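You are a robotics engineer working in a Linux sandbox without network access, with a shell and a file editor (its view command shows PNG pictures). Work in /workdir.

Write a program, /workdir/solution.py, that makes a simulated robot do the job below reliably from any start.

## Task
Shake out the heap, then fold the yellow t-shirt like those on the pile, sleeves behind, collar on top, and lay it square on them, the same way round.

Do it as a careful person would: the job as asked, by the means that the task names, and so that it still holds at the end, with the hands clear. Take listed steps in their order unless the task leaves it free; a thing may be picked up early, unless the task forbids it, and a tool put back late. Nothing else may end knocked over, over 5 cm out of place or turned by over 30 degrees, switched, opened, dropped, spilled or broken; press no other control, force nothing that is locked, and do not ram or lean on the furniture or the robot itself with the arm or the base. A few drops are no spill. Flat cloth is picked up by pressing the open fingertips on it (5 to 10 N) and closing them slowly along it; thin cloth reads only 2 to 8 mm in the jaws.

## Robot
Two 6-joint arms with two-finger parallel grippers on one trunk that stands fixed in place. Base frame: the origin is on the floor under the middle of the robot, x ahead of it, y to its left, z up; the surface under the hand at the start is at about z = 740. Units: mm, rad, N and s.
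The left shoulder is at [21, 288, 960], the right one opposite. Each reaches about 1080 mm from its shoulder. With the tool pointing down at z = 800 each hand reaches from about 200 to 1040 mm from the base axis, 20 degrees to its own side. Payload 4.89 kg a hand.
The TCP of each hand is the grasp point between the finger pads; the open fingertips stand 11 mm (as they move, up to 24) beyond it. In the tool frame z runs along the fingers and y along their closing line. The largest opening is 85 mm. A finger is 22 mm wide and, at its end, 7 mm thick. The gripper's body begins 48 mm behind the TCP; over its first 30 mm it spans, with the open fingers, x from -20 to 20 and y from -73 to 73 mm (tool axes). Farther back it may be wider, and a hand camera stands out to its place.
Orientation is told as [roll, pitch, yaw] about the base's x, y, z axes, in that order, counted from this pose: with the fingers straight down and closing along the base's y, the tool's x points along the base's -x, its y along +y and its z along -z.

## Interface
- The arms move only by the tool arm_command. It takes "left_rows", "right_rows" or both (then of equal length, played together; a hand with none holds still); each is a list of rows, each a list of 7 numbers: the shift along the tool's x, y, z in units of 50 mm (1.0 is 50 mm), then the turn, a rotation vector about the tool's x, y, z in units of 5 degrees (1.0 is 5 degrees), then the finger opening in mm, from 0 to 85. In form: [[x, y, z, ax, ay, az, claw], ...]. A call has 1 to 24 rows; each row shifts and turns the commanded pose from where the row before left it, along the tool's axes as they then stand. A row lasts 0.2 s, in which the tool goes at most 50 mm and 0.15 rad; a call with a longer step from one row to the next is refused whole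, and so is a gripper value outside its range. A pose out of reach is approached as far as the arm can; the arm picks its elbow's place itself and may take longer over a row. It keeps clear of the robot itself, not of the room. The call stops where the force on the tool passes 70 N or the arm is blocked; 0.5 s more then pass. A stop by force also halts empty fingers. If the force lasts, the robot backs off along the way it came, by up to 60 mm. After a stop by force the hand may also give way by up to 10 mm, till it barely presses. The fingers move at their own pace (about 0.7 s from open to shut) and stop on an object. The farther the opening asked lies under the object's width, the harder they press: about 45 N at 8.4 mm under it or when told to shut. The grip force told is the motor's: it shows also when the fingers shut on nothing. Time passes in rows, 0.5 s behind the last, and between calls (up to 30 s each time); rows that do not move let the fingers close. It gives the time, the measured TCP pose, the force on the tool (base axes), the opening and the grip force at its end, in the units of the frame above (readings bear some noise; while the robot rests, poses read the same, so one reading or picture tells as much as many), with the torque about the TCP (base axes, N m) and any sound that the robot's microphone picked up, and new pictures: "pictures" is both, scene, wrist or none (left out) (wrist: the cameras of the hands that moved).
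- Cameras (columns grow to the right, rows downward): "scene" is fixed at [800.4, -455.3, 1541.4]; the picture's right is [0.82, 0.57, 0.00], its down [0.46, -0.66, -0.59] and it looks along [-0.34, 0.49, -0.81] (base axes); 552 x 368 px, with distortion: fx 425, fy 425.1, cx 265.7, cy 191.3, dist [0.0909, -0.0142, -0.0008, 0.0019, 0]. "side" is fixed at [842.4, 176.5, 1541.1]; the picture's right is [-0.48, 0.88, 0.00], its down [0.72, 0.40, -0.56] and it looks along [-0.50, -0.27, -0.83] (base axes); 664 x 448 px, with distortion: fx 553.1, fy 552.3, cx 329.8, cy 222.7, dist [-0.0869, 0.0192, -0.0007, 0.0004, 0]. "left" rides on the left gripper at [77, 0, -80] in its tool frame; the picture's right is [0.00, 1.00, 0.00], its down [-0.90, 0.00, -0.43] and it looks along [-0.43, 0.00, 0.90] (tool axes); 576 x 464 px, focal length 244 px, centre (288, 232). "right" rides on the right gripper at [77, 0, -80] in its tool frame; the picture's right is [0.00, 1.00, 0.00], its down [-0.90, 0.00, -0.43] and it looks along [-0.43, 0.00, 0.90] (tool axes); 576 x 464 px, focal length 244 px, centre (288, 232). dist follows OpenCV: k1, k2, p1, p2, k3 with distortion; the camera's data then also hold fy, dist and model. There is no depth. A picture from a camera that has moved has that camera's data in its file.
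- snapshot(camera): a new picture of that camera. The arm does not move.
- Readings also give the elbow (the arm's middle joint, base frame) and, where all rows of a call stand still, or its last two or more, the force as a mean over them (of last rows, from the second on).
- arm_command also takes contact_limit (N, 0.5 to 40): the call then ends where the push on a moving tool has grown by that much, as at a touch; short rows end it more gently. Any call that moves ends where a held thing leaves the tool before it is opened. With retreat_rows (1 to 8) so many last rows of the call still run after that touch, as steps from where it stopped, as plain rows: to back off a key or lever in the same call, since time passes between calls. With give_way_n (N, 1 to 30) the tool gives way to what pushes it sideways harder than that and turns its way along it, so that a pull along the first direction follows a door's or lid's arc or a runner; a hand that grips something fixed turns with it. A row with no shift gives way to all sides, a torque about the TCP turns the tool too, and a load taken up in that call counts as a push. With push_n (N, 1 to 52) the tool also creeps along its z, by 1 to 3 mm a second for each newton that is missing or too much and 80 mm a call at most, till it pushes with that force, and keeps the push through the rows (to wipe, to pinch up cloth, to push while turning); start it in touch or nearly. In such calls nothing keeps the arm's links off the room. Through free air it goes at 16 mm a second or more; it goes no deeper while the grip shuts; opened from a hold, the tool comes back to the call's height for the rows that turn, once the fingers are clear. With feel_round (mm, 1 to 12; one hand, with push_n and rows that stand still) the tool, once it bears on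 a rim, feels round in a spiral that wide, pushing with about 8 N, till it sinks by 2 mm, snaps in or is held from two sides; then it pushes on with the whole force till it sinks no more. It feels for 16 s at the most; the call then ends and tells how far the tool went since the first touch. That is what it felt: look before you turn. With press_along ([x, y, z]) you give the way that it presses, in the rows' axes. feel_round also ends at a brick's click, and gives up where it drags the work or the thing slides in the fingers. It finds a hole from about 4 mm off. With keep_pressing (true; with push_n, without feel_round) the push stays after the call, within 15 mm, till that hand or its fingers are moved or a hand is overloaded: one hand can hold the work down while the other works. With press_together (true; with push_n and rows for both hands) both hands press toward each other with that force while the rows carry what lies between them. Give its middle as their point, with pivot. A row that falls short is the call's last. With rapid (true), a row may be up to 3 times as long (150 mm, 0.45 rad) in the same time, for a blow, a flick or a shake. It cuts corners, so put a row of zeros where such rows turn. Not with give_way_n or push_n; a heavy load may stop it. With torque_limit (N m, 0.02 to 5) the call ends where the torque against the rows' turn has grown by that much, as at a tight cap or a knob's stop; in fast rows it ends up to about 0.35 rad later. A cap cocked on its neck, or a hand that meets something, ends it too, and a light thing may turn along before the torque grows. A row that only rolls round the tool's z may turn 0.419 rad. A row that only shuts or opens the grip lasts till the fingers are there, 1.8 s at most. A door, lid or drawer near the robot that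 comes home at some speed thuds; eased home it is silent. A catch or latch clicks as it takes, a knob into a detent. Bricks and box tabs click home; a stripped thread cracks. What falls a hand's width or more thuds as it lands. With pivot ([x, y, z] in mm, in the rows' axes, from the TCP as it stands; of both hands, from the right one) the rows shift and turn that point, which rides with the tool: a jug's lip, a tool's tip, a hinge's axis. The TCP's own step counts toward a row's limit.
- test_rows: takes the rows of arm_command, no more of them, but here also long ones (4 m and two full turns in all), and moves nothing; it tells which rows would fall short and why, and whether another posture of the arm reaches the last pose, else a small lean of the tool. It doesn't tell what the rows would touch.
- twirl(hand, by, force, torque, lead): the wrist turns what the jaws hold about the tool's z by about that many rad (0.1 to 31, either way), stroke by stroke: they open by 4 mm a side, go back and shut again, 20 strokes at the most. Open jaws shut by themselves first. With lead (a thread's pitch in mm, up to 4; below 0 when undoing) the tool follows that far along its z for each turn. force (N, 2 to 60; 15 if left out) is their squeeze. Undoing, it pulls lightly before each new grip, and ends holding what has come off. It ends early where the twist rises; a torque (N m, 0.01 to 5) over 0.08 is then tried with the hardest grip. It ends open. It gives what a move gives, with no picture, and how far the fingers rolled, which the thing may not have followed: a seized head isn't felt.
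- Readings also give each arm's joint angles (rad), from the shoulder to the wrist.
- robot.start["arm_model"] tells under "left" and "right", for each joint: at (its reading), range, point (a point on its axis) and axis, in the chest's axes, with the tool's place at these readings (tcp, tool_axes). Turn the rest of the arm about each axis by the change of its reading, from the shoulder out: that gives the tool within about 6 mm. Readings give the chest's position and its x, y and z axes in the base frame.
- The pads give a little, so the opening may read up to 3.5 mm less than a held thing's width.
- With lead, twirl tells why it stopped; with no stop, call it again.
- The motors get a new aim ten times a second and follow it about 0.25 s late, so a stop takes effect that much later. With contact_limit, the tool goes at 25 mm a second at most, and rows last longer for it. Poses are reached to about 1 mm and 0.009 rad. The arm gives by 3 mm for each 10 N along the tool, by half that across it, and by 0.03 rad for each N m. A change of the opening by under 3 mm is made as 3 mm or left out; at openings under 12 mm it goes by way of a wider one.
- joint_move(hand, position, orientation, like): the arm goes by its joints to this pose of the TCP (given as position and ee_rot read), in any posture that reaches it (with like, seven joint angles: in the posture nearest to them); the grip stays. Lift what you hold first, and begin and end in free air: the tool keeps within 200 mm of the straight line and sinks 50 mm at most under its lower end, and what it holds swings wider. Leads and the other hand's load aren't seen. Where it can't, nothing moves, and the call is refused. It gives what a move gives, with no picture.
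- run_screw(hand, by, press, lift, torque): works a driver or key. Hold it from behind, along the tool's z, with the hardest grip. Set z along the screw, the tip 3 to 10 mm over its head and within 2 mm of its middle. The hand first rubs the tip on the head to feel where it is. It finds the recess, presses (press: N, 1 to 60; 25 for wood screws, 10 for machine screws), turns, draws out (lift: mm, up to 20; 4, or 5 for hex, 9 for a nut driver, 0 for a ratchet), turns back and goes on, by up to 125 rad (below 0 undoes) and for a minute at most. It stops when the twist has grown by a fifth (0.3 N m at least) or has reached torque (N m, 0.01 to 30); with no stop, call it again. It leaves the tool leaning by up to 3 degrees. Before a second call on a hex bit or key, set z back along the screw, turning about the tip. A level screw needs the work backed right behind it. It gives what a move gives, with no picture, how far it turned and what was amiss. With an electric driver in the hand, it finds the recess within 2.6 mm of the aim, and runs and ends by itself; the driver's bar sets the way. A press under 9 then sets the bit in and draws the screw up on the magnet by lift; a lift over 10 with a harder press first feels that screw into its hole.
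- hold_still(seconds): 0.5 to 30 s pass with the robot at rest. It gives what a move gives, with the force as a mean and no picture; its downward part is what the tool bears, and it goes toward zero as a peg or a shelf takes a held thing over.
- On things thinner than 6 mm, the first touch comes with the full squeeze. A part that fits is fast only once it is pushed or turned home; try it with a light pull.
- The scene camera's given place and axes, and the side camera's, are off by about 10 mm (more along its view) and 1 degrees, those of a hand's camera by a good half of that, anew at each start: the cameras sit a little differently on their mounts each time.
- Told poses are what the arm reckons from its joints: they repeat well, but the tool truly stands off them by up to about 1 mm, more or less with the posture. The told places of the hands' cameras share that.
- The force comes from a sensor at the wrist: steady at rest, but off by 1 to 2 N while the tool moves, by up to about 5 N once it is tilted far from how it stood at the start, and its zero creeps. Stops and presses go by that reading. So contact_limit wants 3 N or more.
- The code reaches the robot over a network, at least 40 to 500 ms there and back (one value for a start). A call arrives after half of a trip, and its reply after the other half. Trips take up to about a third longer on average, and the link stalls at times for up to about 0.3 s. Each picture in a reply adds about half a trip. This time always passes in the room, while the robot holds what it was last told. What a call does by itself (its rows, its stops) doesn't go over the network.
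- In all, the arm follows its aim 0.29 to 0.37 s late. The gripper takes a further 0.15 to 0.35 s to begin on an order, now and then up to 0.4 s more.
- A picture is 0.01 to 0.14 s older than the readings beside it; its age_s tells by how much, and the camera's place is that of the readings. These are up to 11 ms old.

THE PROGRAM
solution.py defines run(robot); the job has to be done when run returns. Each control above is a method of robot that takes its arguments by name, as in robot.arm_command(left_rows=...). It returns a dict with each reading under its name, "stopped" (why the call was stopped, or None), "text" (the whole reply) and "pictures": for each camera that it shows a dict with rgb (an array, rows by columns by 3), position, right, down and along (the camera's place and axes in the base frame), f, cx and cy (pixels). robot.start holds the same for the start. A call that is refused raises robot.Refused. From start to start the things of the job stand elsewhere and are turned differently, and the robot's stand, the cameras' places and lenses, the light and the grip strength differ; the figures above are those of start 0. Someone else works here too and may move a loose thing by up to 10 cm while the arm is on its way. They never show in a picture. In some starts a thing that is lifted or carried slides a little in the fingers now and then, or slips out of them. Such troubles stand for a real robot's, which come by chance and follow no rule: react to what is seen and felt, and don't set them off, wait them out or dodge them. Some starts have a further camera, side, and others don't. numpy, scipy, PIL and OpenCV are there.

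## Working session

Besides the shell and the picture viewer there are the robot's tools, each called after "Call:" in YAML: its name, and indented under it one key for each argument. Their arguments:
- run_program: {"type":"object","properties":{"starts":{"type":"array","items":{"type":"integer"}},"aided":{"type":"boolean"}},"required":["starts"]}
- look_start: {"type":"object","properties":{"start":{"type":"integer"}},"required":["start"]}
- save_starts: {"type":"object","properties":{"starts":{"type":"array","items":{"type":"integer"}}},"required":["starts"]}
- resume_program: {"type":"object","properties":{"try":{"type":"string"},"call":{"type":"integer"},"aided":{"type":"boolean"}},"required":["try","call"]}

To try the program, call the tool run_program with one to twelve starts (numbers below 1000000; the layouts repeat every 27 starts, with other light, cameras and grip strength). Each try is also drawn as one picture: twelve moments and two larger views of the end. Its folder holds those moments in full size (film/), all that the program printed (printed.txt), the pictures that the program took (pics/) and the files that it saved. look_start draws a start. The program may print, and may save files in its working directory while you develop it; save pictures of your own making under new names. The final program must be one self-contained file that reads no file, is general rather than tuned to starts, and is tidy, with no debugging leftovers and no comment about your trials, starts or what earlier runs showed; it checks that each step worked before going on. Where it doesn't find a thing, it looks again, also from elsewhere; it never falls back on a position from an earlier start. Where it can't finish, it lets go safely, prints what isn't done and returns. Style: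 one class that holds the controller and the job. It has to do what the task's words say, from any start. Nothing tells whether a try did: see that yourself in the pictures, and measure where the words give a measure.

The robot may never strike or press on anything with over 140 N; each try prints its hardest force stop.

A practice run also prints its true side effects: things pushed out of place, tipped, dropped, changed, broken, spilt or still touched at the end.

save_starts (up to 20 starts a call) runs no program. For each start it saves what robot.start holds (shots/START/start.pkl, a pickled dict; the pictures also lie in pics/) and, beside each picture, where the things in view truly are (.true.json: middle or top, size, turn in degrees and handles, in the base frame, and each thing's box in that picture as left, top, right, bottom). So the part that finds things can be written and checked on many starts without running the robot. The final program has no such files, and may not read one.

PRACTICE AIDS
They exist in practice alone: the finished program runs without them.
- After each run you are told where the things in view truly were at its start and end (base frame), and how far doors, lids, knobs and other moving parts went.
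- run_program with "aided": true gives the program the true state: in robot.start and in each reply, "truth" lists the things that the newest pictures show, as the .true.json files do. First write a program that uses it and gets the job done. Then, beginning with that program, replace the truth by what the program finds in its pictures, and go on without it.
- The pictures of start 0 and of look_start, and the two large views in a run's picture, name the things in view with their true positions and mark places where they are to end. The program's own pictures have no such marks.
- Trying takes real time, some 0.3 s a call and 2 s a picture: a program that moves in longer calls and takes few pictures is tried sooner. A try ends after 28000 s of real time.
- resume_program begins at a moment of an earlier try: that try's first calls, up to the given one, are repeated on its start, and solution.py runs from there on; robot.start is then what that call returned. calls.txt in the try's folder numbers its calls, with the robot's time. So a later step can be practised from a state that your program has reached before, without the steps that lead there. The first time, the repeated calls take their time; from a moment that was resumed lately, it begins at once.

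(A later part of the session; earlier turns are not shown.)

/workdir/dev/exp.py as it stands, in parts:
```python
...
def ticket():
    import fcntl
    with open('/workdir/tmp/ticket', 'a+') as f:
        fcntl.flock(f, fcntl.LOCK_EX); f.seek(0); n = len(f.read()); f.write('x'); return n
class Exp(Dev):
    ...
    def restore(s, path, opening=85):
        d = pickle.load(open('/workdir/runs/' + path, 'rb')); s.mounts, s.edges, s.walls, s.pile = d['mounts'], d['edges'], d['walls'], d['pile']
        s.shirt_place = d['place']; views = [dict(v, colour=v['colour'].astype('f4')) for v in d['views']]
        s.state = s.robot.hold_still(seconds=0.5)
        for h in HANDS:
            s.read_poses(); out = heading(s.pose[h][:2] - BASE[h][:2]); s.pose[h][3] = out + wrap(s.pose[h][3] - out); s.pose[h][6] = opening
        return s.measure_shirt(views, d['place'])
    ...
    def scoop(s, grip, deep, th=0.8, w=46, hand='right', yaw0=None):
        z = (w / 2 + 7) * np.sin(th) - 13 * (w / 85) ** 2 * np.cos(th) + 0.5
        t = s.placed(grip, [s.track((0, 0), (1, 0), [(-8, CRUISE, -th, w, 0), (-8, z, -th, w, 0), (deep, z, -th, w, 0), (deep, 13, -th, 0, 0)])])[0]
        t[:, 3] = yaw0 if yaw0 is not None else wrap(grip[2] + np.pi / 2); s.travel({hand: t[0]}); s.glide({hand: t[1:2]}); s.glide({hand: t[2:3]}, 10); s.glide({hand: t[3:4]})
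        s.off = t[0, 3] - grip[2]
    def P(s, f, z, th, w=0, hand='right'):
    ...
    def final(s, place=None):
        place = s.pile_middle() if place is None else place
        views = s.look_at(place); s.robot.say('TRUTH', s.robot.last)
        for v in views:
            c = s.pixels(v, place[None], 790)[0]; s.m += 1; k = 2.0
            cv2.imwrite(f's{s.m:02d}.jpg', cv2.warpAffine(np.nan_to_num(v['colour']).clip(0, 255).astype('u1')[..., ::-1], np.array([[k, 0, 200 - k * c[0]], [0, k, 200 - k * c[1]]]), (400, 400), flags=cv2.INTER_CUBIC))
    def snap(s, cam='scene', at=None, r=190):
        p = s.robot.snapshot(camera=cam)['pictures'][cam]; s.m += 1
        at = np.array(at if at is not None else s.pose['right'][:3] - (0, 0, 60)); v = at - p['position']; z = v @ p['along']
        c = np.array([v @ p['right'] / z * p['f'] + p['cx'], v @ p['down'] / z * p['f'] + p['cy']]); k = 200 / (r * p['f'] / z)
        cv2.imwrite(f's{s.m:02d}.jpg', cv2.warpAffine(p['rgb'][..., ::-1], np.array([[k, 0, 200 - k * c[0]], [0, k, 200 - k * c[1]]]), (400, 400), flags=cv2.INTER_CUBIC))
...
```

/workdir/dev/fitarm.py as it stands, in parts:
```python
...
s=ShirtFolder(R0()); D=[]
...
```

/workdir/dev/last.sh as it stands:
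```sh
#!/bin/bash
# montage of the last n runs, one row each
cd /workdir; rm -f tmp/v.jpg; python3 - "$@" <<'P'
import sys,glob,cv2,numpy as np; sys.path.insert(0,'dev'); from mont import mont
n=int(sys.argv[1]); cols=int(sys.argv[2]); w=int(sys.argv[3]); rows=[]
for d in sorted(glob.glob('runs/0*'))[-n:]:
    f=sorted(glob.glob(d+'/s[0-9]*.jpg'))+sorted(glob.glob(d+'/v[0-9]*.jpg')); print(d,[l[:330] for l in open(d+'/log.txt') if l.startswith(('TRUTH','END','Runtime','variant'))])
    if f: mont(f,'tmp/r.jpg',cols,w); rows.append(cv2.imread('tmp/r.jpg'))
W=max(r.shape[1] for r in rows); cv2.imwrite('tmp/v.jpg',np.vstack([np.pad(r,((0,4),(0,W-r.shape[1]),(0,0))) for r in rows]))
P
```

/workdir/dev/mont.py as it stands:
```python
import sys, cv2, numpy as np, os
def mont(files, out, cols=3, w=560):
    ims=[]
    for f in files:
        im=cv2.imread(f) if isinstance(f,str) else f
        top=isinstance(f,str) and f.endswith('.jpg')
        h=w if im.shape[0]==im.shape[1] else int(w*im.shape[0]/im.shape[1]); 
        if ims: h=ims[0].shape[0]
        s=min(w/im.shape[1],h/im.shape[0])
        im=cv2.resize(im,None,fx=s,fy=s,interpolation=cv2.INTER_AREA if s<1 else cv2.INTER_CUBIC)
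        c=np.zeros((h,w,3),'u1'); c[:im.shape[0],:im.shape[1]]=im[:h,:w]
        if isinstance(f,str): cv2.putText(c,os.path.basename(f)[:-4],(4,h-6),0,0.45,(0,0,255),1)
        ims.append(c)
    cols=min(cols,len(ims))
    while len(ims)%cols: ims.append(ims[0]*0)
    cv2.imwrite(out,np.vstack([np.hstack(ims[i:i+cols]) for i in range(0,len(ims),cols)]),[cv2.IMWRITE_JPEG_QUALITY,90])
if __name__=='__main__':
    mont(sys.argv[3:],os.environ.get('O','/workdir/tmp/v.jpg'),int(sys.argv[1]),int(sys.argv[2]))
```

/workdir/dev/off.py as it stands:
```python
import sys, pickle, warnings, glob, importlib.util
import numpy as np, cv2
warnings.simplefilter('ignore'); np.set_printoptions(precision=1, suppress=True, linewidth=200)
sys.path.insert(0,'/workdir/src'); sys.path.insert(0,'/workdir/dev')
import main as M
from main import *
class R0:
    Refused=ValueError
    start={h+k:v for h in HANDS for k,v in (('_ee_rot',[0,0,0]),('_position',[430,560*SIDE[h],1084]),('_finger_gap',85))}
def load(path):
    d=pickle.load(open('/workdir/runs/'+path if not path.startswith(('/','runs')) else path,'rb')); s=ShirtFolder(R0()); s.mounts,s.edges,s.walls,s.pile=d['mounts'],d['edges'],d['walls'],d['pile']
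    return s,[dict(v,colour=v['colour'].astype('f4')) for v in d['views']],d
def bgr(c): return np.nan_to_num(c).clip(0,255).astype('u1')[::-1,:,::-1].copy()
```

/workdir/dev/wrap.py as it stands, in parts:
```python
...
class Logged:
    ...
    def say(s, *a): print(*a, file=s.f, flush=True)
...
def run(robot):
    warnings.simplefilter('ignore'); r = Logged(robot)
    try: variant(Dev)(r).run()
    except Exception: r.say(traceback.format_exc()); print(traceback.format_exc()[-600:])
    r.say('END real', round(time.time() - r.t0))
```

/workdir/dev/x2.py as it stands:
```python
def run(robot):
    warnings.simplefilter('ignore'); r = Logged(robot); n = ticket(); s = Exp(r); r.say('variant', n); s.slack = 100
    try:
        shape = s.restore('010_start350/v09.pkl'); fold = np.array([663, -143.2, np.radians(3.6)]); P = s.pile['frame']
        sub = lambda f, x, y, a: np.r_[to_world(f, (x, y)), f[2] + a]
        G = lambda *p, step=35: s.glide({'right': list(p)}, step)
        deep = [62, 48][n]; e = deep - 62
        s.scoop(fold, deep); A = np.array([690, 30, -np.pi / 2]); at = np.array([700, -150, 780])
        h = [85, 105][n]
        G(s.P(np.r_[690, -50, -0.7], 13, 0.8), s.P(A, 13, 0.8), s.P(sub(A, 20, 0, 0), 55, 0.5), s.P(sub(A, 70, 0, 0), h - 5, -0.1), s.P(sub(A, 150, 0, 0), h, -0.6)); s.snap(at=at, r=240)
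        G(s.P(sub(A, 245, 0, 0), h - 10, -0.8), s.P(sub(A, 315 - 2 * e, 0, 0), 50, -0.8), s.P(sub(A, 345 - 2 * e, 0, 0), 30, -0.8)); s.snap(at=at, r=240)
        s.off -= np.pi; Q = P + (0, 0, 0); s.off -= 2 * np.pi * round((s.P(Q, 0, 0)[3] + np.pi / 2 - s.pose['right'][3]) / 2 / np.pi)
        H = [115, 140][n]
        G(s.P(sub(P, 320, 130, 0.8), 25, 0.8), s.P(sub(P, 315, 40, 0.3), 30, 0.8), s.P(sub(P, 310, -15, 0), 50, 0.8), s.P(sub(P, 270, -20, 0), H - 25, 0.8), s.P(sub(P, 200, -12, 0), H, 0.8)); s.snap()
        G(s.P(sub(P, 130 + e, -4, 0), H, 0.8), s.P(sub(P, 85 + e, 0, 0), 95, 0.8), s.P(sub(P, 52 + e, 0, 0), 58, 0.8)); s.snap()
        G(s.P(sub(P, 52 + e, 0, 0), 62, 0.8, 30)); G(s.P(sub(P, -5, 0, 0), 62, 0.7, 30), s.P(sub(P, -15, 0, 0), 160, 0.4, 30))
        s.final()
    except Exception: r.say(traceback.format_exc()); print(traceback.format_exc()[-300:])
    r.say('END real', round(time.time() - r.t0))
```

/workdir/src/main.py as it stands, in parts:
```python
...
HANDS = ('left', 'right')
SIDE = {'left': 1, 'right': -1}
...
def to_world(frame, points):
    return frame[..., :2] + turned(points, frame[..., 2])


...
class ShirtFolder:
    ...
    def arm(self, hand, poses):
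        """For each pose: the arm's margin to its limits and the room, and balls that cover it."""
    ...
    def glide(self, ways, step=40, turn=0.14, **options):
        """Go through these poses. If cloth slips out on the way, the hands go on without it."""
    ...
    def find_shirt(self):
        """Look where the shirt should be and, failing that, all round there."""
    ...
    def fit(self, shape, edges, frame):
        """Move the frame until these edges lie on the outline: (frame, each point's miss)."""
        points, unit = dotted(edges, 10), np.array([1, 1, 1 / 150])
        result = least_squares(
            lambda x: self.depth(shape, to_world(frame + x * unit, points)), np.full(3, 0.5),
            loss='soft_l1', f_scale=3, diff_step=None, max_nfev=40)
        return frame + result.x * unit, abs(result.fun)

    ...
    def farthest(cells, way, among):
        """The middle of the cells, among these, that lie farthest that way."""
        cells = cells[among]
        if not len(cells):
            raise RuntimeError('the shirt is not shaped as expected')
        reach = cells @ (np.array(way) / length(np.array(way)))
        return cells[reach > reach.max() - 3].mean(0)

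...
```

Call:
run_program:
  starts: [1,4,12,0,2,6,9,16]
  aided: true

```text
start 1: the program ran to its end; ended at 68 s after 158 calls; force stops 0; side effects: none; picture: runs/027_start1/film.png
truly, at the start (base frame, mm): yellow tie-dyed t-shirt middle [622.0, -39.0, 774.0], its own corners (two of the hem, then the upper outer ends) [[698.0, -13.0, 742.0], [631.0, -40.0, 741.0], [553.0, 46.0, 741.0], [692.0, -101.0, 741.0]], the middle of its top edge [531.0, -35.0, 748.0], 20% lying open
truly, at the end (base frame, mm): yellow tie-dyed t-shirt middle [622.0, -39.0, 774.0], its own corners (two of the hem, then the upper outer ends) [[698.0, -13.0, 742.0], [631.0, -40.0, 741.0], [553.0, 46.0, 741.0], [692.0, -101.0, 741.0]], the middle of its top edge [531.0, -35.0, 748.0], 20% lying open; folded blue t-shirt middle [487.0, -577.0, 771.0], turned -95.0 degrees; folded pink t-shirt middle [494.0, -581.0, 750.0], turned -96.0 degrees

start 4: the program ran to its end; ended at 76 s after 152 calls; force stops 0; side effects: none; picture: runs/027_start4/film.png
truly, at the start (base frame, mm): yellow tie-dyed t-shirt middle [709.0, 17.0, 774.0], its own corners (two of the hem, then the upper outer ends) [[762.0, 77.0, 742.0], [718.0, 20.0, 741.0], [607.0, 55.0, 741.0], [801.0, -2.0, 741.0]], the middle of its top edge [629.0, -25.0, 748.0], 20% lying open
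truly, at the end (base frame, mm): yellow tie-dyed t-shirt middle [709.0, 17.0, 774.0], its own corners (two of the hem, then the upper outer ends) [[762.0, 77.0, 742.0], [718.0, 20.0, 741.0], [607.0, 55.0, 741.0], [801.0, -2.0, 741.0]], the middle of its top edge [629.0, -25.0, 748.0], 20% lying open

start 12: the program ran to its end; ended at 67 s after 175 calls; force stops 0; side effects: none; picture: runs/027_start12/film.png
truly, at the start (base frame, mm): yellow tie-dyed t-shirt middle [577.0, -72.0, 774.0], its own corners (two of the hem, then the upper outer ends) [[657.0, -79.0, 742.0], [585.0, -77.0, 741.0], [547.0, 33.0, 741.0], [617.0, -157.0, 741.0]], the middle of its top edge [495.0, -32.0, 748.0], 20% lying open; folded blue t-shirt middle [418.0, -598.0, 771.0], turned -79.0 degrees; folded pink t-shirt middle [426.0, -590.0, 750.0], turned -80.0 degrees
truly, at the end (base frame, mm): yellow tie-dyed t-shirt middle [577.0, -72.0, 774.0], its own corners (two of the hem, then the upper outer ends) [[657.0, -79.0, 742.0], [585.0, -77.0, 741.0], [547.0, 33.0, 741.0], [617.0, -157.0, 741.0]], the middle of its top edge [495.0, -32.0, 748.0], 20% lying open; folded blue t-shirt middle [418.0, -598.0, 771.0], turned -79.0 degrees; folded pink t-shirt middle [426.0, -590.0, 750.0], turned -80.0 degrees

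start 0: the program ran to its end; ended at 82 s after 150 calls; force stops 0; side effects: none; picture: runs/027_start0/film.png
truly, at the start (base frame, mm): yellow tie-dyed t-shirt middle [654.0, -61.0, 774.0], its own corners (two of the hem, then the upper outer ends) [[732.0, -80.0, 742.0], [661.0, -67.0, 741.0], [642.0, 48.0, 741.0], [680.0, -151.0, 741.0]], the middle of its top edge [580.0, -8.0, 748.0], 20% lying open; folded blue t-shirt middle [402.0, -516.0, 771.0], turned -105.0 degrees; folded pink t-shirt middle [407.0, -520.0, 750.0], turned -106.0 degrees
truly, at the end (base frame, mm): yellow tie-dyed t-shirt middle [654.0, -61.0, 774.0], its own corners (two of the hem, then the upper outer ends) [[732.0, -80.0, 742.0], [661.0, -67.0, 741.0], [642.0, 48.0, 741.0], [680.0, -151.0, 741.0]], the middle of its top edge [580.0, -8.0, 748.0], 20% lying open; folded blue t-shirt middle [402.0, -516.0, 771.0], turned -105.0 degrees; folded pink t-shirt middle [407.0, -520.0, 750.0], turned -106.0 degrees

start 2: the program ran to its end; ended at 60 s after 167 calls; force stops 0; side effects: none; picture: runs/027_start2/film.png
truly, at the start (base frame, mm): yellow tie-dyed t-shirt middle [561.0, 484.0, 774.0], its own corners (two of the hem, then the upper outer ends) [[552.0, 564.0, 742.0], [564.0, 492.0, 741.0], [464.0, 434.0, 741.0], [636.0, 539.0, 741.0]], the middle of its top edge [538.0, 396.0, 748.0], 20% lying open
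truly, at the end (base frame, mm): yellow tie-dyed t-shirt middle [561.0, 484.0, 774.0], its own corners (two of the hem, then the upper outer ends) [[552.0, 564.0, 742.0], [564.0, 492.0, 741.0], [464.0, 434.0, 741.0], [636.0, 539.0, 741.0]], the middle of its top edge [538.0, 396.0, 748.0], 20% lying open

start 6: the program ran to its end; ended at 98 s after 133 calls; force stops 0; side effects: none; picture: runs/027_start6/film.png
truly, at the start (base frame, mm): yellow tie-dyed t-shirt middle [767.0, 39.0, 774.0], its own corners (two of the hem, then the upper outer ends) [[811.0, 106.0, 742.0], [774.0, 43.0, 741.0], [660.0, 64.0, 741.0], [860.0, 33.0, 741.0]], the middle of its top edge [692.0, -13.0, 748.0], 20% lying open
truly, at the end (base frame, mm): yellow tie-dyed t-shirt middle [767.0, 39.0, 774.0], its own corners (two of the hem, then the upper outer ends) [[811.0, 106.0, 742.0], [774.0, 43.0, 741.0], [660.0, 64.0, 741.0], [860.0, 33.0, 741.0]], the middle of its top edge [692.0, -13.0, 748.0], 20% lying open

start 9: the program ran to its end; ended at 61 s after 165 calls; force stops 0; side effects: none; picture: runs/027_start9/film.png
truly, at the start (base frame, mm): yellow tie-dyed t-shirt middle [484.0, 485.0, 774.0], its own corners (two of the hem, then the upper outer ends) [[493.0, 565.0, 742.0], [489.0, 492.0, 741.0], [378.0, 458.0, 741.0], [570.0, 523.0, 741.0]], the middle of its top edge [443.0, 404.0, 748.0], 20% lying open
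truly, at the end (base frame, mm): yellow tie-dyed t-shirt middle [484.0, 485.0, 774.0], its own corners (two of the hem, then the upper outer ends) [[493.0, 565.0, 742.0], [489.0, 492.0, 741.0], [378.0, 458.0, 741.0], [570.0, 523.0, 741.0]], the middle of its top edge [443.0, 404.0, 748.0], 20% lying open

start 16: the program ran to its end; ended at 63 s after 160 calls; force stops 0; side effects: none; picture: runs/027_start16/film.png
truly, at the start (base frame, mm): yellow tie-dyed t-shirt middle [760.0, 108.0, 774.0], its own corners (two of the hem, then the upper outer ends) [[808.0, 172.0, 742.0], [768.0, 111.0, 741.0], [655.0, 138.0, 741.0], [853.0, 97.0, 741.0]], the middle of its top edge [683.0, 59.0, 748.0], 20% lying open
truly, at the end (base frame, mm): yellow tie-dyed t-shirt middle [760.0, 108.0, 774.0], its own corners (two of the hem, then the upper outer ends) [[808.0, 172.0, 742.0], [768.0, 111.0, 741.0], [655.0, 138.0, 741.0], [853.0, 97.0, 741.0]], the middle of its top edge [683.0, 59.0, 748.0], 20% lying open
```

```bash
cd /workdir; cat > dev/fitarm4.py <<'E'
exec(open('/workdir/dev/fitarm.py').read().split('ok=[]')[0].replace('026','027'))
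print(len(D)); print(*[d[2] for d in D[:8]],sep='\n\n')
E
python3 dev/fitarm4.py
```

```text
1028
left hand would fall short: row 21 (row 21: the arm would meet the other arm; short by 5.0 mm and 0.0 rad; another posture of the arm reaches the last pose)

left hand would fall short: row 9, 10, 11, 12, 13, 14, 15, 16, 17, 18, 19, 20, 21, 22, 23, 24 (row 9: joint 3 at its end (1 is at the shoulder); short by 7.0 mm and 0.0 rad; no clear posture reaches the last pose from here; it does with the tool turned by [0.192, -0.454, -0.192] rad about the base axes)
right hand would fall short: row 13, 14 (row 13: the arm would meet the other arm; short by 7.0 mm and 0.0 rad; another posture of the arm reaches the last pose)

right hand would fall short: row 4 (row 4: the arm would meet the other arm; short by 3.0 mm and 0.0 rad; another posture of the arm reaches the last pose)

left hand would fall short: row 16, 17, 18, 19, 20, 21, 22, 23, 24 (row 16: the arm would meet the other arm; short by 3.0 mm and 0.0 rad; another posture of the arm reaches the last pose)

left hand would fall short: row 1 (row 1: the arm would meet the other arm; short by 125.0 mm and 0.367 rad; no clear posture reaches the last pose from here)
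right hand would fall short: row 1 (row 1: the arm would meet the other arm; short by 47.0 mm and 0.262 rad; another posture of the arm reaches the last pose)

every row is in reach

every row is in reach

left hand would fall short: row 1, 2 (row 1: the arm would meet the other arm; short by 8.0 mm and 0.035 rad; another posture of the arm reaches the last pose)
right hand would fall short: row 1, 2, 19, 20, 21, 22, 23, 24 (row 1: the arm would meet the other arm; short by 23.0 mm and 0.087 rad; no clear posture reaches the last pose from here; it does with the tool turned by [0.489, -0.14, 0.07] rad about the base axes)
```

```bash
cd /workdir; cat > dev/fitarm4.py <<'E'
exec(open('/workdir/dev/fitarm.py').read().split('ok=[]')[0].replace('026','027'))
X=[];Y=[];runs=[]
for w,g,t in D:
    if 'body' in t or 'joint' in t or 'refused' in t: continue
    f=np.zeros(25,bool)
    for m in re.findall(r'short: row ([\d, ]+) \(',t): f[[int(x) for x in m.split(',')]]=True
    if f[1]: continue
    B={h:s.arm(h,w[h][1:])[1] for h in HANDS}
    G=np.linalg.norm(B['left'][:,:,None,:3]-B['right'][:,None,:,:3],axis=-1)-B['left'][:,:,None,3]-B['right'][:,None,:,3]
    G=np.minimum(G,G.transpose(0,2,1)); g=G.min((1,2))
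    if f.any():
        k=f.argmax()-1; runs.append((int(f.sum()),int(f[-1]),int(k),round(g[k]),divmod(int(G[k].argmin()),26)))
        X+=list(G[:k+1]); Y+=[0]*k+[1]
    else: X+=list(G); Y+=[0]*24
print(len(runs)); import collections
print(collections.Counter((r[0],r[1]) for r in runs))
print(sorted([r for r in runs if r[1] and r[0]>3],key=lambda r:-r[3])[:70])
X=np.array(X);Y=np.array(Y,bool); g=X.min((1,2)); print([(a,int(((g>a)&(g<=a+20)).sum()),round(Y[(g>a)&(g<=a+20)].mean(),3)) for a in range(-40,260,20)])
for i,j in ((8,20),(8,23),(8,22),(8,24),(8,19),(10,24)):
    g=X[:,i,j]; print(i,j,[(a,round(Y[(g>a)&(g<=a+25)].mean(),3)) for a in range(0,400,25) if ((g>a)&(g<=a+25)).sum()>30])
E
python3 dev/fitarm4.py; grep -h -A3 "other arm" runs/010*/log.txt | grep -v '^--' | cut -c1-100 | head -30
```

```text
386
Counter({(1, 0): 142, (3, 0): 46, (9, 1): 11, (17, 1): 11, (22, 1): 11, (15, 1): 10, (2, 0): 10, (10, 1): 10, (12, 1): 9, (19, 1): 8, (1, 1): 8, (2, 1): 8, (4, 0): 8, (3, 1): 8, (5, 1): 7, (21, 1): 7, (23, 1): 7, (9, 0): 6, (11, 1): 6, (20, 1): 5, (7, 1): 5, (5, 0): 5, (8, 1): 5, (14, 1): 4, (13, 1): 4, (16, 1): 4, (18, 1): 4, (7, 0): 3, (10, 0): 3, (4, 1): 2, (14, 0): 2, (6, 0): 2, (15, 0): 1, (8, 0): 1, (13, 0): 1, (12, 0): 1, (6, 1): 1})
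[(23, 1, 1, 239, (5, 12)), (23, 1, 1, 232, (3, 12)), (22, 1, 2, 223, (2, 12)), (21, 1, 3, 222, (3, 12)), (23, 1, 1, 220, (10, 12)), (23, 1, 1, 217, (3, 12)), (23, 1, 1, 217, (5, 12)), (21, 1, 3, 202, (10, 18)), (23, 1, 1, 196, (2, 12)), (17, 1, 7, 193, (5, 12)), (5, 1, 1, 192, (10, 12)), (11, 1, 8, 191, (10, 19)), (10, 1, 12, 185, (5, 19)), (16, 1, 8, 181, (3, 4)), (7, 1, 3, 177, (5, 20)), (10, 1, 2, 176, (10, 20)), (10, 1, 8, 174, (2, 12)), (15, 1, 9, 174, (10, 12)), (17, 1, 7, 173, (10, 12)), (22, 1, 2, 172, (10, 12)), (20, 1, 4, 169, (9, 20)), (21, 1, 3, 169, (10, 20)), (17, 1, 7, 167, (10, 12)), (20, 1, 4, 167, (10, 19)), (22, 1, 2, 166, (5, 20)), (22, 1, 2, 166, (10, 12)), (9, 1, 15, 164, (10, 19)), (22, 1, 2, 164, (9, 20)), (20, 1, 4, 162, (10, 12)), (17, 1, 7, 162, (10, 12)), (20, 1, 4, 162, (9, 12)), (17, 1, 7, 161, (2, 12)), (22, 1, 2, 160, (5, 12)), (14, 1, 10, 160, (8, 12)), (15, 1, 9, 159, (8, 19)), (21, 1, 3, 158, (9, 12)), (22, 1, 2, 157, (3, 12)), (22, 1, 2, 156, (10, 12)), (22, 1, 2, 155, (3, 12)), (19, 1, 5, 155, (3, 12)), (16, 1, 8, 153, (5, 12)), (9, 1, 15, 153, (9, 12)), (5, 1, 4, 152, (9, 20)), (17, 1, 7, 152, (10, 19)), (13, 1, 11, 151, (3, 12)), (19, 1, 5, 149, (8, 12)), (17, 1, 7, 147, (4, 12)), (23, 1, 1, 147, (5, 12)), (19, 1, 5, 146, (8, 12)), (19, 1, 5, 146, (9, 19)), (10, 1, 14, 145, (10, 12)), (19, 1, 5, 145, (3, 12)), (21, 1, 1, 145, (10, 12)), (12, 1, 12, 143, (10, 12)), (18, 1, 6, 142, (9, 12)), (15, 1, 9, 141, (9, 12)), (12, 1, 12, 138, (10, 12)), (11, 1, 13, 138, (5, 12)), (15, 1, 9, 137, (7, 12)), (8, 1, 16, 136, (7, 12)), (13, 1, 11, 135, (2, 12)), (19, 1, 5, 134, (10, 12)), (15, 1, 9, 133, (5, 12)), (16, 1, 8, 133, (10, 12)), (17, 1, 7, 133, (8, 12)), (18, 1, 3, 133, (2, 12)), (18, 1, 6, 132, (10, 18)), (10, 1, 9, 132, (9, 19)), (11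, 1, 13, 131, (5, 12)), (9, 1, 15, 130, (8, 12))]
[(-40, 177, np.float64(0.09)), (-20, 444, np.float64(0.054)), (0, 655, np.float64(0.011)), (20, 844, np.float64(0.008)), (40, 968, np.float64(0.023)), (60, 1091, np.float64(0.02)), (80, 1077, np.float64(0.027)), (100, 1099, np.float64(0.035)), (120, 1067, np.float64(0.044)), (140, 1072, np.float64(0.056)), (160, 1116, np.float64(0.064)), (180, 955, np.float64(0.025)), (200, 691, np.float64(0.012)), (220, 464, np.float64(0.017)), (240, 234, np.float64(0.009))]
8 20 [(25, np.float64(0.0)), (50, np.float64(0.011)), (75, np.float64(0.021)), (100, np.float64(0.035)), (125, np.float64(0.04)), (150, np.float64(0.038)), (175, np.float64(0.049)), (200, np.float64(0.033)), (225, np.float64(0.012)), (250, np.float64(0.013)), (275, np.float64(0.026)), (300, np.float64(0.046)), (325, np.float64(0.011)), (350, np.float64(0.048)), (375, np.float64(0.074))]
8 23 [(125, np.float64(0.02)), (150, np.float64(0.018)), (175, np.float64(0.018)), (200, np.float64(0.028)), (225, np.float64(0.039)), (250, np.float64(0.024)), (275, np.float64(0.032)), (300, np.float64(0.047)), (325, np.float64(0.048)), (350, np.float64(0.039)), (375, np.float64(0.025))]
8 22 [(125, np.float64(0.027)), (150, np.float64(0.01)), (175, np.float64(0.035)), (200, np.float64(0.033)), (225, np.float64(0.021)), (250, np.float64(0.027)), (275, np.float64(0.049)), (300, np.float64(0.045)), (325, np.float64(0.05)), (350, np.float64(0.037)), (375, np.float64(0.024))]
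8 24 [(150, np.float64(0.0)), (175, np.float64(0.03)), (200, np.float64(0.018)), (225, np.float64(0.035)), (250, np.float64(0.039)), (275, np.float64(0.041)), (300, np.float64(0.036)), (325, np.float64(0.034)), (350, np.float64(0.03)), (375, np.float64(0.02))]
8 19 [(0, np.float64(0.02)), (25, np.float64(0.035)), (50, np.float64(0.023)), (75, np.float64(0.034)), (100, np.float64(0.033)), (125, np.float64(0.03)), (150, np.float64(0.025)), (175, np.float64(0.033)), (200, np.float64(0.04)), (225, np.float64(0.021)), (250, np.float64(0.024)), (275, np.float64(0.039)), (300, np.float64(0.023)), (325, np.float64(0.055)), (350, np.float64(0.075)), (375, np.float64(0.023))]
10 24 [(75, np.float64(0.0)), (100, np.float64(0.023)), (125, np.float64(0.027)), (150, np.float64(0.03)), (175, np.float64(0.042)), (200, np.float64(0.023)), (225, np.float64(0.025)), (250, np.float64(0.041)), (275, np.float64(0.043)), (300, np.float64(0.033)), (325, np.float64(0.026)), (350, np.float64(0.048)), (375, np.float64(0.032))]
#34 t=58 real=25 n=10 l [384, -210, 1173] g=3.6 F=2 r [717, -452, 1174] g=4.0 F=2  left hand out of 
> let_go (after call 34)
#35 t=61 real=41 n=9 l [383, -212, 904] g=3.6 F=1 r [719, -451, 904] g=4.0 F=2 
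#36 t=62 real=25 n=1 l [383, -211, 904] g=36.4 F=1 r [719, -451, 904] g=36.0 F=1 
#167 t=399 real=9 n=16 l [600, -242, 911] g=36.0 F=2 r [967, -133, 912] g=36.0 F=1 rapid  left hand 
> let_go (after call 167)
#168 t=400 real=2 n=1 l [601, -242, 911] g=36.0 F=2 r [967, -133, 912] g=36.0 F=1 
#169 t=401 real=1 n=1 l [601, -242, 911] g=36.0 F=2 r [967, -133, 912] g=36.0 F=1 
#86 t=188 real=5 n=14 l [554, -219, 914] g=36.4 F=1 r [945, -209, 913] g=36.4 F=1 rapid  left hand o
> let_go (after call 86)
#87 t=189 real=2 n=1 l [554, -218, 914] g=36.4 F=1 r [945, -209, 913] g=36.4 F=1 
#88 t=190 real=1 n=1 l [554, -218, 914] g=36.4 F=1 r [945, -209, 913] g=36.4 F=1 
#34 t=55 real=20 n=9 l [306, -234, 1174] g=3.7 F=2 r [655, -449, 1174] g=2.8 F=2  left hand out of r
> let_go (after call 34)
#35 t=58 real=37 n=10 l [306, -234, 904] g=3.7 F=2 r [657, -448, 905] g=2.8 F=2 
#36 t=60 real=28 n=1 l [306, -234, 904] g=36.9 F=1 r [658, -449, 904] g=36.0 F=1 
#34 t=55 real=19 n=8 l [421, -241, 1173] g=4.0 F=2 r [789, -409, 1173] g=3.2 F=2  left hand out of r
> let_go (after call 34)
#35 t=57 real=38 n=9 l [420, -242, 904] g=4.0 F=1 r [787, -410, 904] g=3.2 F=2 
#36 t=59 real=23 n=1 l [420, -242, 904] g=36.0 F=1 r [787, -410, 904] g=36.0 F=1 
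```

```bash
cd /workdir; cat > dev/fitarm5.py <<'E'
exec(open('/workdir/dev/fitarm.py').read().split('ok=[]')[0].replace('026','027'))
XL=[];XR=[];Y=[];K=[]
for w,g,t in D:
    if 'body' in t or 'joint' in t or 'refused' in t: continue
    f=np.zeros(25,bool)
    for m in re.findall(r'short: row ([\d, ]+) \(',t): f[[int(x) for x in m.split(',')]]=True
    if f[1]: continue
    k=f.argmax() if f.any() else 24
    L,R=w['left'][1:k+1],w['right'][1:k+1]; y=np.zeros(k,int); y[-1]=0 if not f.any() else 2 if f.sum()>4 else 1
    B={'left':s.arm('left',L)[1],'right':s.arm('right',R)[1]}
    a,b=('left','right') if L[-1,1]+R[-1,1]>0 else ('right','left')   # a: owner of the side, b: intruder
    XL+=list(B[a][...,:3]*(1,SIDE[a],1)); XR+=list(B[b][...,:3]*(1,SIDE[a],1)); Y+=list(y)
A=np.array(XL);B=np.array(XR);Y=np.array(Y); print(np.bincount(Y))
G=np.linalg.norm(A[:,:,None]-B[:,None],axis=-1); res=[]
for cls in (1,2):
  res=[]
  for i in range(26):
    for j in range(26):
        x=G[:,i,j]; h=np.histogram(x[Y==cls],np.arange(0,1200,8))[0]; n=np.histogram(x,np.arange(0,1200,8))[0]; p=(Y==cls).mean()
        res.append((np.nansum(h*np.log((h+1e-9)/(n*p+1e-9))).round(),i,j,8*int((h-n*p).argmax()),int(h[(h-n*p).argmax()])))
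  print(sorted(res)[::-1][:8])
import matplotlib; matplotlib.use('Agg'); import matplotlib.pyplot as P
fig,ax=P.subplots(2,3,figsize=(16,10))
d=B[:,9]-A[:,20]; e=B[:,9]-A[:,11]
for a,(u,v) in zip(ax.flat,[(B[:,9,0],B[:,9,1]),(d[:,0],d[:,1]),(np.hypot(d[:,0],d[:,1]),d[:,2]),(B[:,20,0],B[:,20,1]),((B[:,20]-A[:,20])[:,0],(B[:,20]-A[:,20])[:,1]),(e[:,0],e[:,1])]):
    a.plot(u[Y==0],v[Y==0],'.',c='.8',ms=2); a.plot(u[Y==1],v[Y==1],'b.'); a.plot(u[Y==2],v[Y==2],'r.')
P.tight_layout(); P.savefig('/workdir/tmp/v.png',dpi=80)
E
python3 dev/fitarm5.py
```

```text
[11841   232   154]
[(np.float64(83.0), 20, 8, 296, 19), (np.float64(80.0), 10, 11, 288, 7), (np.float64(79.0), 20, 2, 312, 14), (np.float64(77.0), 9, 11, 272, 10), (np.float64(74.0), 20, 7, 288, 15), (np.float64(74.0), 9, 12, 592, 11), (np.float64(72.0), 20, 1, 304, 15), (np.float64(72.0), 13, 12, 528, 11)]
[(np.float64(106.0), 21, 8, 400, 25), (np.float64(105.0), 21, 9, 392, 27), (np.float64(101.0), 21, 15, 568, 21), (np.float64(101.0), 21, 14, 552, 23), (np.float64(101.0), 21, 10, 392, 21), (np.float64(95.0), 21, 7, 408, 22), (np.float64(95.0), 21, 5, 360, 14), (np.float64(94.0), 21, 6, 408, 23)]Traceback (most recent call last):
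  File "/workdir/dev/fitarm5.py", line 22, in <module>
    import matplotlib; matplotlib.use('Agg'); import matplotlib.pyplot as P
    ^^^^^^^^^^^^^^^^^
ModuleNotFoundError: No module named 'matplotlib'
```

```bash
cd /workdir
cat > dev/x3.py <<'E'
def run(robot):
    warnings.simplefilter('ignore'); r = Logged(robot); n = ticket(); s = Exp(r); r.say('variant', n); s.slack = 100
    try:
        shape = s.restore('010_start350/v09.pkl'); fold = np.array([663, -143.2, np.radians(3.6)]); P = s.pile['frame']
        sub = lambda f, x, y, a: np.r_[to_world(f, (x, y)), f[2] + a]
        G = lambda *p, step=35: s.glide({'right': list(p)}, step)
        def slide(a, b, z=13, k=4):
            ca, cb = sub(a, 70, 0, 0), sub(b, 70, 0, 0)
            G(*[s.P(sub(ca + (cb - ca) * t, -70, 0, 0), z, 0.8) for t in np.linspace(0, 1, k + 1)[1:]])
        deep = 48; s.scoop(fold, deep); A = np.array([620, 50, -np.pi / 2]); at = np.array([700, -150, 780]); h = 90
        slide(sub(fold, deep, 0, 0), A)
        G(s.P(sub(A, 20, 0, 0), 55, 0.5), s.P(sub(A, 70, 0, 0), h - 5, -0.1), s.P(sub(A, 150, 0, 0), h, -0.6), s.P(sub(A, 255, 0, 0), h - 10, -0.8), s.P(sub(A, 335, 0, 0), 35, -0.8), s.P(sub(A, 370, 0, 0), 15, -0.8)); s.snap(at=at, r=240)
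        s.off -= np.pi; B = sub(A, 370, 0, np.pi); s.off -= 2 * np.pi * round((s.P(B, 0, 0)[3] - s.pose['right'][3]) / 2 / np.pi)
        if n == 0:
            yaw = s.pose['right'][3]
            G(s.P(B, 20, 0.8, 30)); G(s.P(sub(B, -57, 0, 0), 20, 0.8, 30), s.P(sub(B, -65, 0, 0), 140, 0.5, 30))
            s.shirt_place = sub(B, 60, 0, 0)[:2]; shape = s.find_shirt(); f = s.fit(shape, [[(170, 92), (0, 92), (0, -92), (170, -92)]], sub(B, -deep, 0, 0))[0]; r.say('expected', sub(B, -deep, 0, 0))
            s.scoop(f, deep, yaw0=yaw); B = sub(f, deep, 0, 0)
        C = np.array([560, -240, 0.2]); slide(B, C); s.snap(at=at, r=240)
        D = np.array([820, -240, 0.2]); slide(C, D); s.snap(at=np.array([850, -240, 760]), r=200)
        E = sub(P, 305, 0, 0); slide(D, E, 13); s.snap(); H = 130
        G(s.P(sub(P, 300, 0, 0), 50, 0.8), s.P(sub(P, 265, 0, 0), H - 25, 0.8), s.P(sub(P, 200, 0, 0), H, 0.8), s.P(sub(P, 116, 0, 0), H - 10, 0.8), s.P(sub(P, 71, 0, 0), 90, 0.8), s.P(sub(P, 38, 0, 0), 58, 0.8)); s.snap()
        G(s.P(sub(P, 38, 0, 0), 62, 0.8, 30)); G(s.P(sub(P, -12, 0, 0), 62, 0.7, 30), s.P(sub(P, -15, 0, 0), 160, 0.4, 30))
        s.final()
    except Exception: r.say(traceback.format_exc()); print(traceback.format_exc()[-300:])
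    r.say('END real', round(time.time() - r.t0))
E
: > tmp/ticket; cat src/main.py dev/wrap.py dev/exp.py dev/x3.py > solution.py
```

```text
(no output)
```

Call:
resume_program:
  try: "010_start350"
  call: 122
  aided: true

```text
start 350: the program ran to its end; ended at 293 s after 36 calls; force stops 0; side effects: none; picture: runs/028_start350/film.png
truly, at the start (base frame, mm): yellow tie-dyed t-shirt middle [811.0, -11.0, 774.0], its own corners (two of the hem, then the upper outer ends) [[887.0, -36.0, 742.0], [817.0, -18.0, 741.0], [805.0, 98.0, 741.0], [830.0, -103.0, 741.0]], the middle of its top edge [740.0, 45.0, 748.0], 20% lying open; folded blue t-shirt middle [587.0, -581.0, 771.0], turned -76.0 degrees; folded pink t-shirt middle [594.0, -573.0, 750.0], turned -77.0 degrees
truly, at the end (base frame, mm): yellow tie-dyed t-shirt middle [582.0, -573.0, 798.0], its own corners (two of the hem, then the upper outer ends) [[638.0, -522.0, 783.0], [685.0, -609.0, 775.0], [588.0, -570.0, 814.0], [580.0, -546.0, 810.0]], the middle of its top edge [664.0, -540.0, 763.0], 24% lying open; folded blue t-shirt middle [551.0, -617.0, 771.0], turned -98.0 degrees; folded pink t-shirt middle [583.0, -592.0, 750.0], turned -86.0 degrees
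```

```bash
cd /workdir; bash dev/last.sh 1 5 340; cut -c1-200 runs/028*/log.txt
```

```text
runs/028_start350 ['variant 0\n', "TRUTH {'name': 'yellow tie-dyed t-shirt', 'centre': [582.0, -573.0, 798.0], 'corners': [[490.0, -528.0, 793.0], [518.0, -685.0, 789.0], [710.0, -620.0, 789.0], [650.0, -486.0, 763.0]], 'top_z': 827.0, 'own_corners': [[638.0, -522.0, 783.0], [685.0, -609.0, 775.0], [588.0, -570.0, 814.0], [580.0, -546.0, 810.0]], 'lies_open': 0.2", 'END real 293\n']
variant 0
#2 t=232 real=3 n=12 l [430, 560, 1085] g=85.3 F=1 r [638, -144, 897] g=46.0 F=1 rapid 
#3 t=234 real=2 n=4 r [638, -144, 777] g=46.0 F=2 
#4 t=236 real=8 n=6 r [694, -140, 776] g=46.0 F=1 
#5 t=237 real=10 n=1 r [694, -140, 770] g=3.6 F=1 
#6 t=243 real=42 n=24 r [621, 68, 770] g=3.6 F=3 
#7 t=248 real=41 n=21 r [619, -336, 771] g=3.6 F=3 
#9 t=250 real=11 n=1 r [619, -336, 776] g=29.6 F=3 
#10 t=252 real=6 n=6 r [618, -396, 900] g=29.6 F=2 
#11 t=254 real=2 n=6 l [430, 560, 1085] g=85.3 F=1 r [602, -202, 1134] g=85.3 F=1 rapid 
#14 t=258 real=3 n=12 l [430, 560, 1084] g=85.3 F=1 r [636, -318, 1134] g=85.3 F=1 rapid 
   T [[611, -225, 745], [703, -175, 751], [633, -249, 782], [609, -247, 776], [665, -202, 742]] box [[523, -331], [708, -352], [720, -144], [541, -225]] 795.0 0.22
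   fit 4 [ 620.  -352.7   83.1] 6.0 46.8
expected [ 620.  -368.     1.6]
#17 t=263 real=3 n=12 l [430, 560, 1084] g=85.3 F=1 r [617, -378, 896] g=46.3 F=3 rapid 
#18 t=264 real=2 n=4 r [616, -378, 776] g=46.0 F=5 
#19 t=266 real=6 n=6 r [623, -322, 776] g=46.3 F=4 
#20 t=268 real=11 n=1 r [623, -322, 769] g=4.4 F=4 
#21 t=273 real=34 n=20 r [542, -244, 770] g=4.4 F=1 
#23 t=275 real=16 n=8 r [802, -243, 770] g=4.4 F=1 
#25 t=279 real=22 n=12 r [755, -539, 770] g=4.4 F=2 
#27 t=282 real=27 n=13 r [496, -603, 816] g=4.4 F=2 
#29 t=284 real=13 n=1 r [495, -604, 820] g=30.4 F=2 
#30 t=286 real=11 n=5 r [452, -615, 923] g=30.4 F=1 
#31 t=288 real=2 n=6 l [429, 561, 1084] g=85.3 F=1 r [602, -524, 1135] g=85.3 F=1 rapid 
#34 t=292 real=4 n=12 l [430, 560, 1084] g=85.3 F=1 r [566, -639, 1134] g=85.3 F=1 rapid 
   T [[638, -522, 783], [685, -609, 775], [588, -570, 814], [580, -546, 810], [664, -540, 763]] box [[490, -528], [518, -685], [710, -620], [650, -486]] 827.0 0.24
TRUTH {'name': 'yellow tie-dyed t-shirt', 'centre': [582.0, -573.0, 798.0], 'corners': [[490.0, -528.0, 793.0], [518.0, -685.0, 789.0], [710.0, -620.0, 789.0], [650.0, -486.0, 763.0]], 'top_z': 827.0,
END real 293
```

View /workdir/tmp/v.jpg

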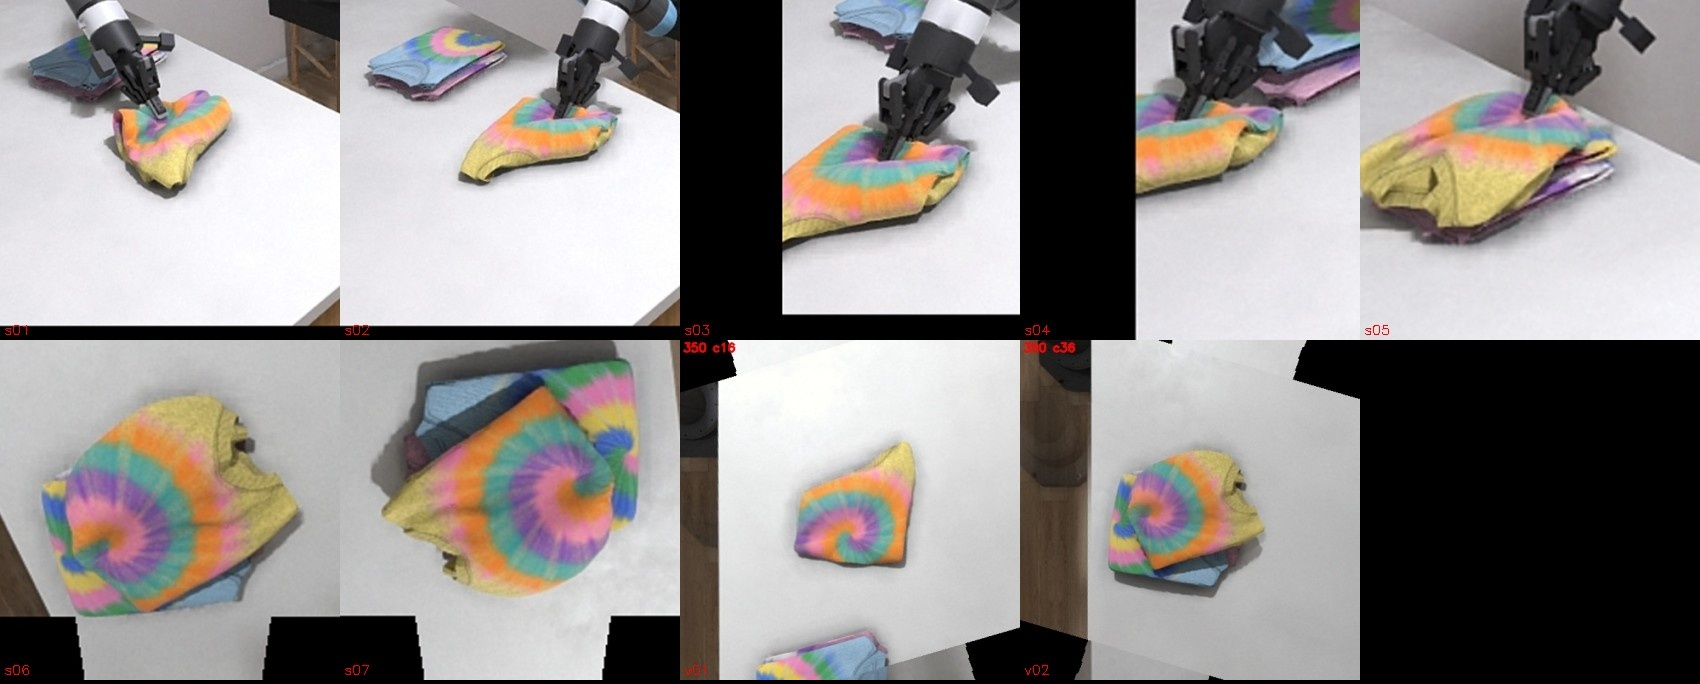

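```bash
cd /workdir
grep -n "left the tool" runs/010*/log.txt | cut -c1-230; grep -c "< set_down" runs/010*/log.txt; grep -n "set_down False\|pinch False" runs/010*/log.txt; for n in 337 332; do grep -A14 -m1 "> shake_and_lay" runs/010_start$n/log.txt | cut -c1-200; done; grep -h "contact_limit" runs/010*/log.txt | grep "^#3[0-9] " | cut -c1-130
```

```text
runs/010_start325/log.txt:23:#33 t=56 real=77 n=24 l [392, 58, 1173] g=3.5 F=1 r [610, -326, 1175] g=0.0 F=0 contact_limit stopped in row 21 (right hand): the held thing left the tool; the commanded pose is now the measured one
runs/010_start337/log.txt:23:#33 t=62 real=77 n=24 l [431, 581, 1173] g=3.6 F=1 r [450, 163, 1173] g=0.0 F=1 contact_limit stopped in row 20 (right hand): the held thing left the tool; the commanded pose is now the measured one
runs/010_start324/log.txt:0
runs/010_start325/log.txt:9
runs/010_start327/log.txt:12
runs/010_start328/log.txt:6
runs/010_start330/log.txt:2
runs/010_start332/log.txt:12
runs/010_start335/log.txt:12
runs/010_start336/log.txt:0
runs/010_start337/log.txt:1
runs/010_start346/log.txt:9
runs/010_start348/log.txt:0
runs/010_start350/log.txt:7
runs/010_start325/log.txt:31:< set_down False
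runs/010_start330/log.txt:81:< pinch False
runs/010_start330/log.txt:104:< pinch False
runs/010_start332/log.txt:31:< set_down False
runs/010_start335/log.txt:260:< pinch False
runs/010_start337/log.txt:31:< set_down False
runs/010_start337/log.txt:58:< pinch False
runs/010_start337/log.txt:76:< pinch False
> shake_and_lay (after call 28)
> pinch (after call 28)
#29 t=44 real=5 n=16 l [500, 497, 903] g=36.4 F=1 r [563, 306, 903] g=35.9 F=1 rapid 
#30 t=46 real=17 n=5 l [500, 497, 768] g=36.4 F=1 r [568, 308, 770] g=35.9 F=2 
#31 t=53 real=105 n=4 l [501, 497, 767] g=3.6 F=3 r [567, 309, 770] g=7.3 F=7 push_n 
< pinch True
#32 t=56 real=52 n=13 l [435, 472, 1173] g=3.6 F=1 r [443, 270, 1171] g=6.5 F=1 
#33 t=62 real=77 n=24 l [431, 581, 1173] g=3.6 F=1 r [450, 163, 1173] g=0.0 F=1 contact_limit stopped in row 20 (right hand): the held thing left the tool; the commanded pose is now the measured one
#34 t=64 real=19 n=5 l [397, 539, 1174] g=3.6 F=1 r [292, 143, 1174] g=0.0 F=1 
#35 t=67 real=44 n=12 l [398, 538, 1174] g=3.6 F=1 r [292, 143, 1174] g=0.0 F=0 rapid 
> set_down (after call 36)
#37 t=74 real=49 n=15 l [804, 430, 776] g=3.6 F=2 r [702, 34, 774] g=0.0 F=2 
#38 t=75 real=24 n=1 l [804, 430, 776] g=22.4 F=1 r [702, 34, 773] g=22.1 F=2 
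#39 t=77 real=10 n=4 l [842, 419, 772] g=22.4 F=0 r [736, 25, 770] g=22.1 F=1 
#40 t=79 real=2 n=4 l [842, 420, 905] g=22.4 F=1 r [736, 25, 904] g=22.1 F=0 
> shake_and_lay (after call 28)
> pinch (after call 28)
#29 t=38 real=6 n=12 l [787, 135, 904] g=35.5 F=0 r [587, 94, 903] g=35.9 F=1 rapid 
#30 t=39 real=15 n=5 l [787, 134, 770] g=35.5 F=2 r [587, 94, 768] g=36.3 F=0 
#31 t=46 real=121 n=4 l [787, 134, 769] g=5.9 F=7 r [588, 95, 767] g=5.1 F=7 push_n 
< pinch True
#32 t=49 real=50 n=13 l [646, 194, 1172] g=5.1 F=1 r [468, 99, 1173] g=4.7 F=1 
#33 t=54 real=68 n=23 l [743, 244, 1172] g=0.0 F=0 r [370, 48, 1174] g=4.7 F=1 contact_limit stopped in row 20 (left hand): the force on the tool changed by as much as was asked; the commanded pose no
#34 t=56 real=20 n=6 l [572, 320, 1174] g=0.0 F=1 r [280, 28, 1174] g=4.7 F=1 
#35 t=60 real=56 n=12 l [572, 320, 1174] g=0.0 F=0 r [281, 28, 1174] g=4.7 F=0 rapid 
> set_down (after call 36)
#37 t=68 real=60 n=16 l [866, 27, 776] g=0.0 F=1 r [579, -273, 774] g=4.7 F=1 
#38 t=69 real=14 n=1 l [866, 27, 776] g=21.8 F=1 r [579, -273, 774] g=21.4 F=1 
#39 t=71 real=11 n=4 l [894, -2, 768] g=21.8 F=0 r [604, -298, 769] g=21.4 F=1 
#40 t=72 real=2 n=4 l [891, 1, 903] g=21.8 F=1 r [604, -298, 905] g=21.4 F=1 
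#33 t=56 real=81 n=23 l [436, -102, 1172] g=4.0 F=3 r [724, -409, 1173] g=4.4 F=3 contact_limit stopped in row 20 (right hand): th
#33 t=56 real=77 n=24 l [392, 58, 1173] g=3.5 F=1 r [610, -326, 1175] g=0.0 F=0 contact_limit stopped in row 21 (right hand): the 
#33 t=57 real=79 n=24 l [531, 127, 1173] g=4.0 F=3 r [652, -277, 1174] g=2.8 F=3 contact_limit stopped in row 21 (left hand): the 
#33 t=61 real=70 n=24 l [450, 12, 1173] g=3.6 F=2 r [766, -242, 1171] g=4.8 F=1 contact_limit stopped in row 20 (left hand): the f
#33 t=65 real=68 n=24 l [717, 43, 1172] g=3.1 F=2 r [534, -337, 1172] g=2.8 F=3 contact_limit stopped in row 21 (left hand): the f
#33 t=54 real=68 n=23 l [743, 244, 1172] g=0.0 F=0 r [370, 48, 1174] g=4.7 F=1 contact_limit stopped in row 20 (left hand): the fo
#33 t=53 real=68 n=23 l [348, 59, 1173] g=4.0 F=2 r [678, -195, 1172] g=4.0 F=3 contact_limit stopped in row 20 (left hand): the f
#33 t=53 real=83 n=23 l [356, -120, 1173] g=3.7 F=2 r [666, -400, 1175] g=3.1 F=2 contact_limit stopped in row 20 (right hand): th
#33 t=62 real=77 n=24 l [431, 581, 1173] g=3.6 F=1 r [450, 163, 1173] g=0.0 F=1 contact_limit stopped in row 20 (right hand): the 
#33 t=58 real=147 n=24 l [408, 48, 1173] g=2.8 F=3 r [690, -257, 1173] g=4.5 F=4 contact_limit stopped in row 21 (right hand): the
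#33 t=53 real=72 n=23 l [458, -175, 1173] g=4.0 F=2 r [826, -348, 1173] g=3.2 F=3 contact_limit stopped in row 19 (right hand): th
#33 t=54 real=57 n=23 l [571, 82, 1172] g=4.7 F=2 r [654, -332, 1173] g=3.9 F=3 contact_limit stopped in row 20 (right hand): the 
```

```bash
cd /workdir; python3 dev/mont.py 7 240 runs/010_start332/v*.jpg; ls runs/010_start332/v*.jpg | wc -l
```

```text
18
```

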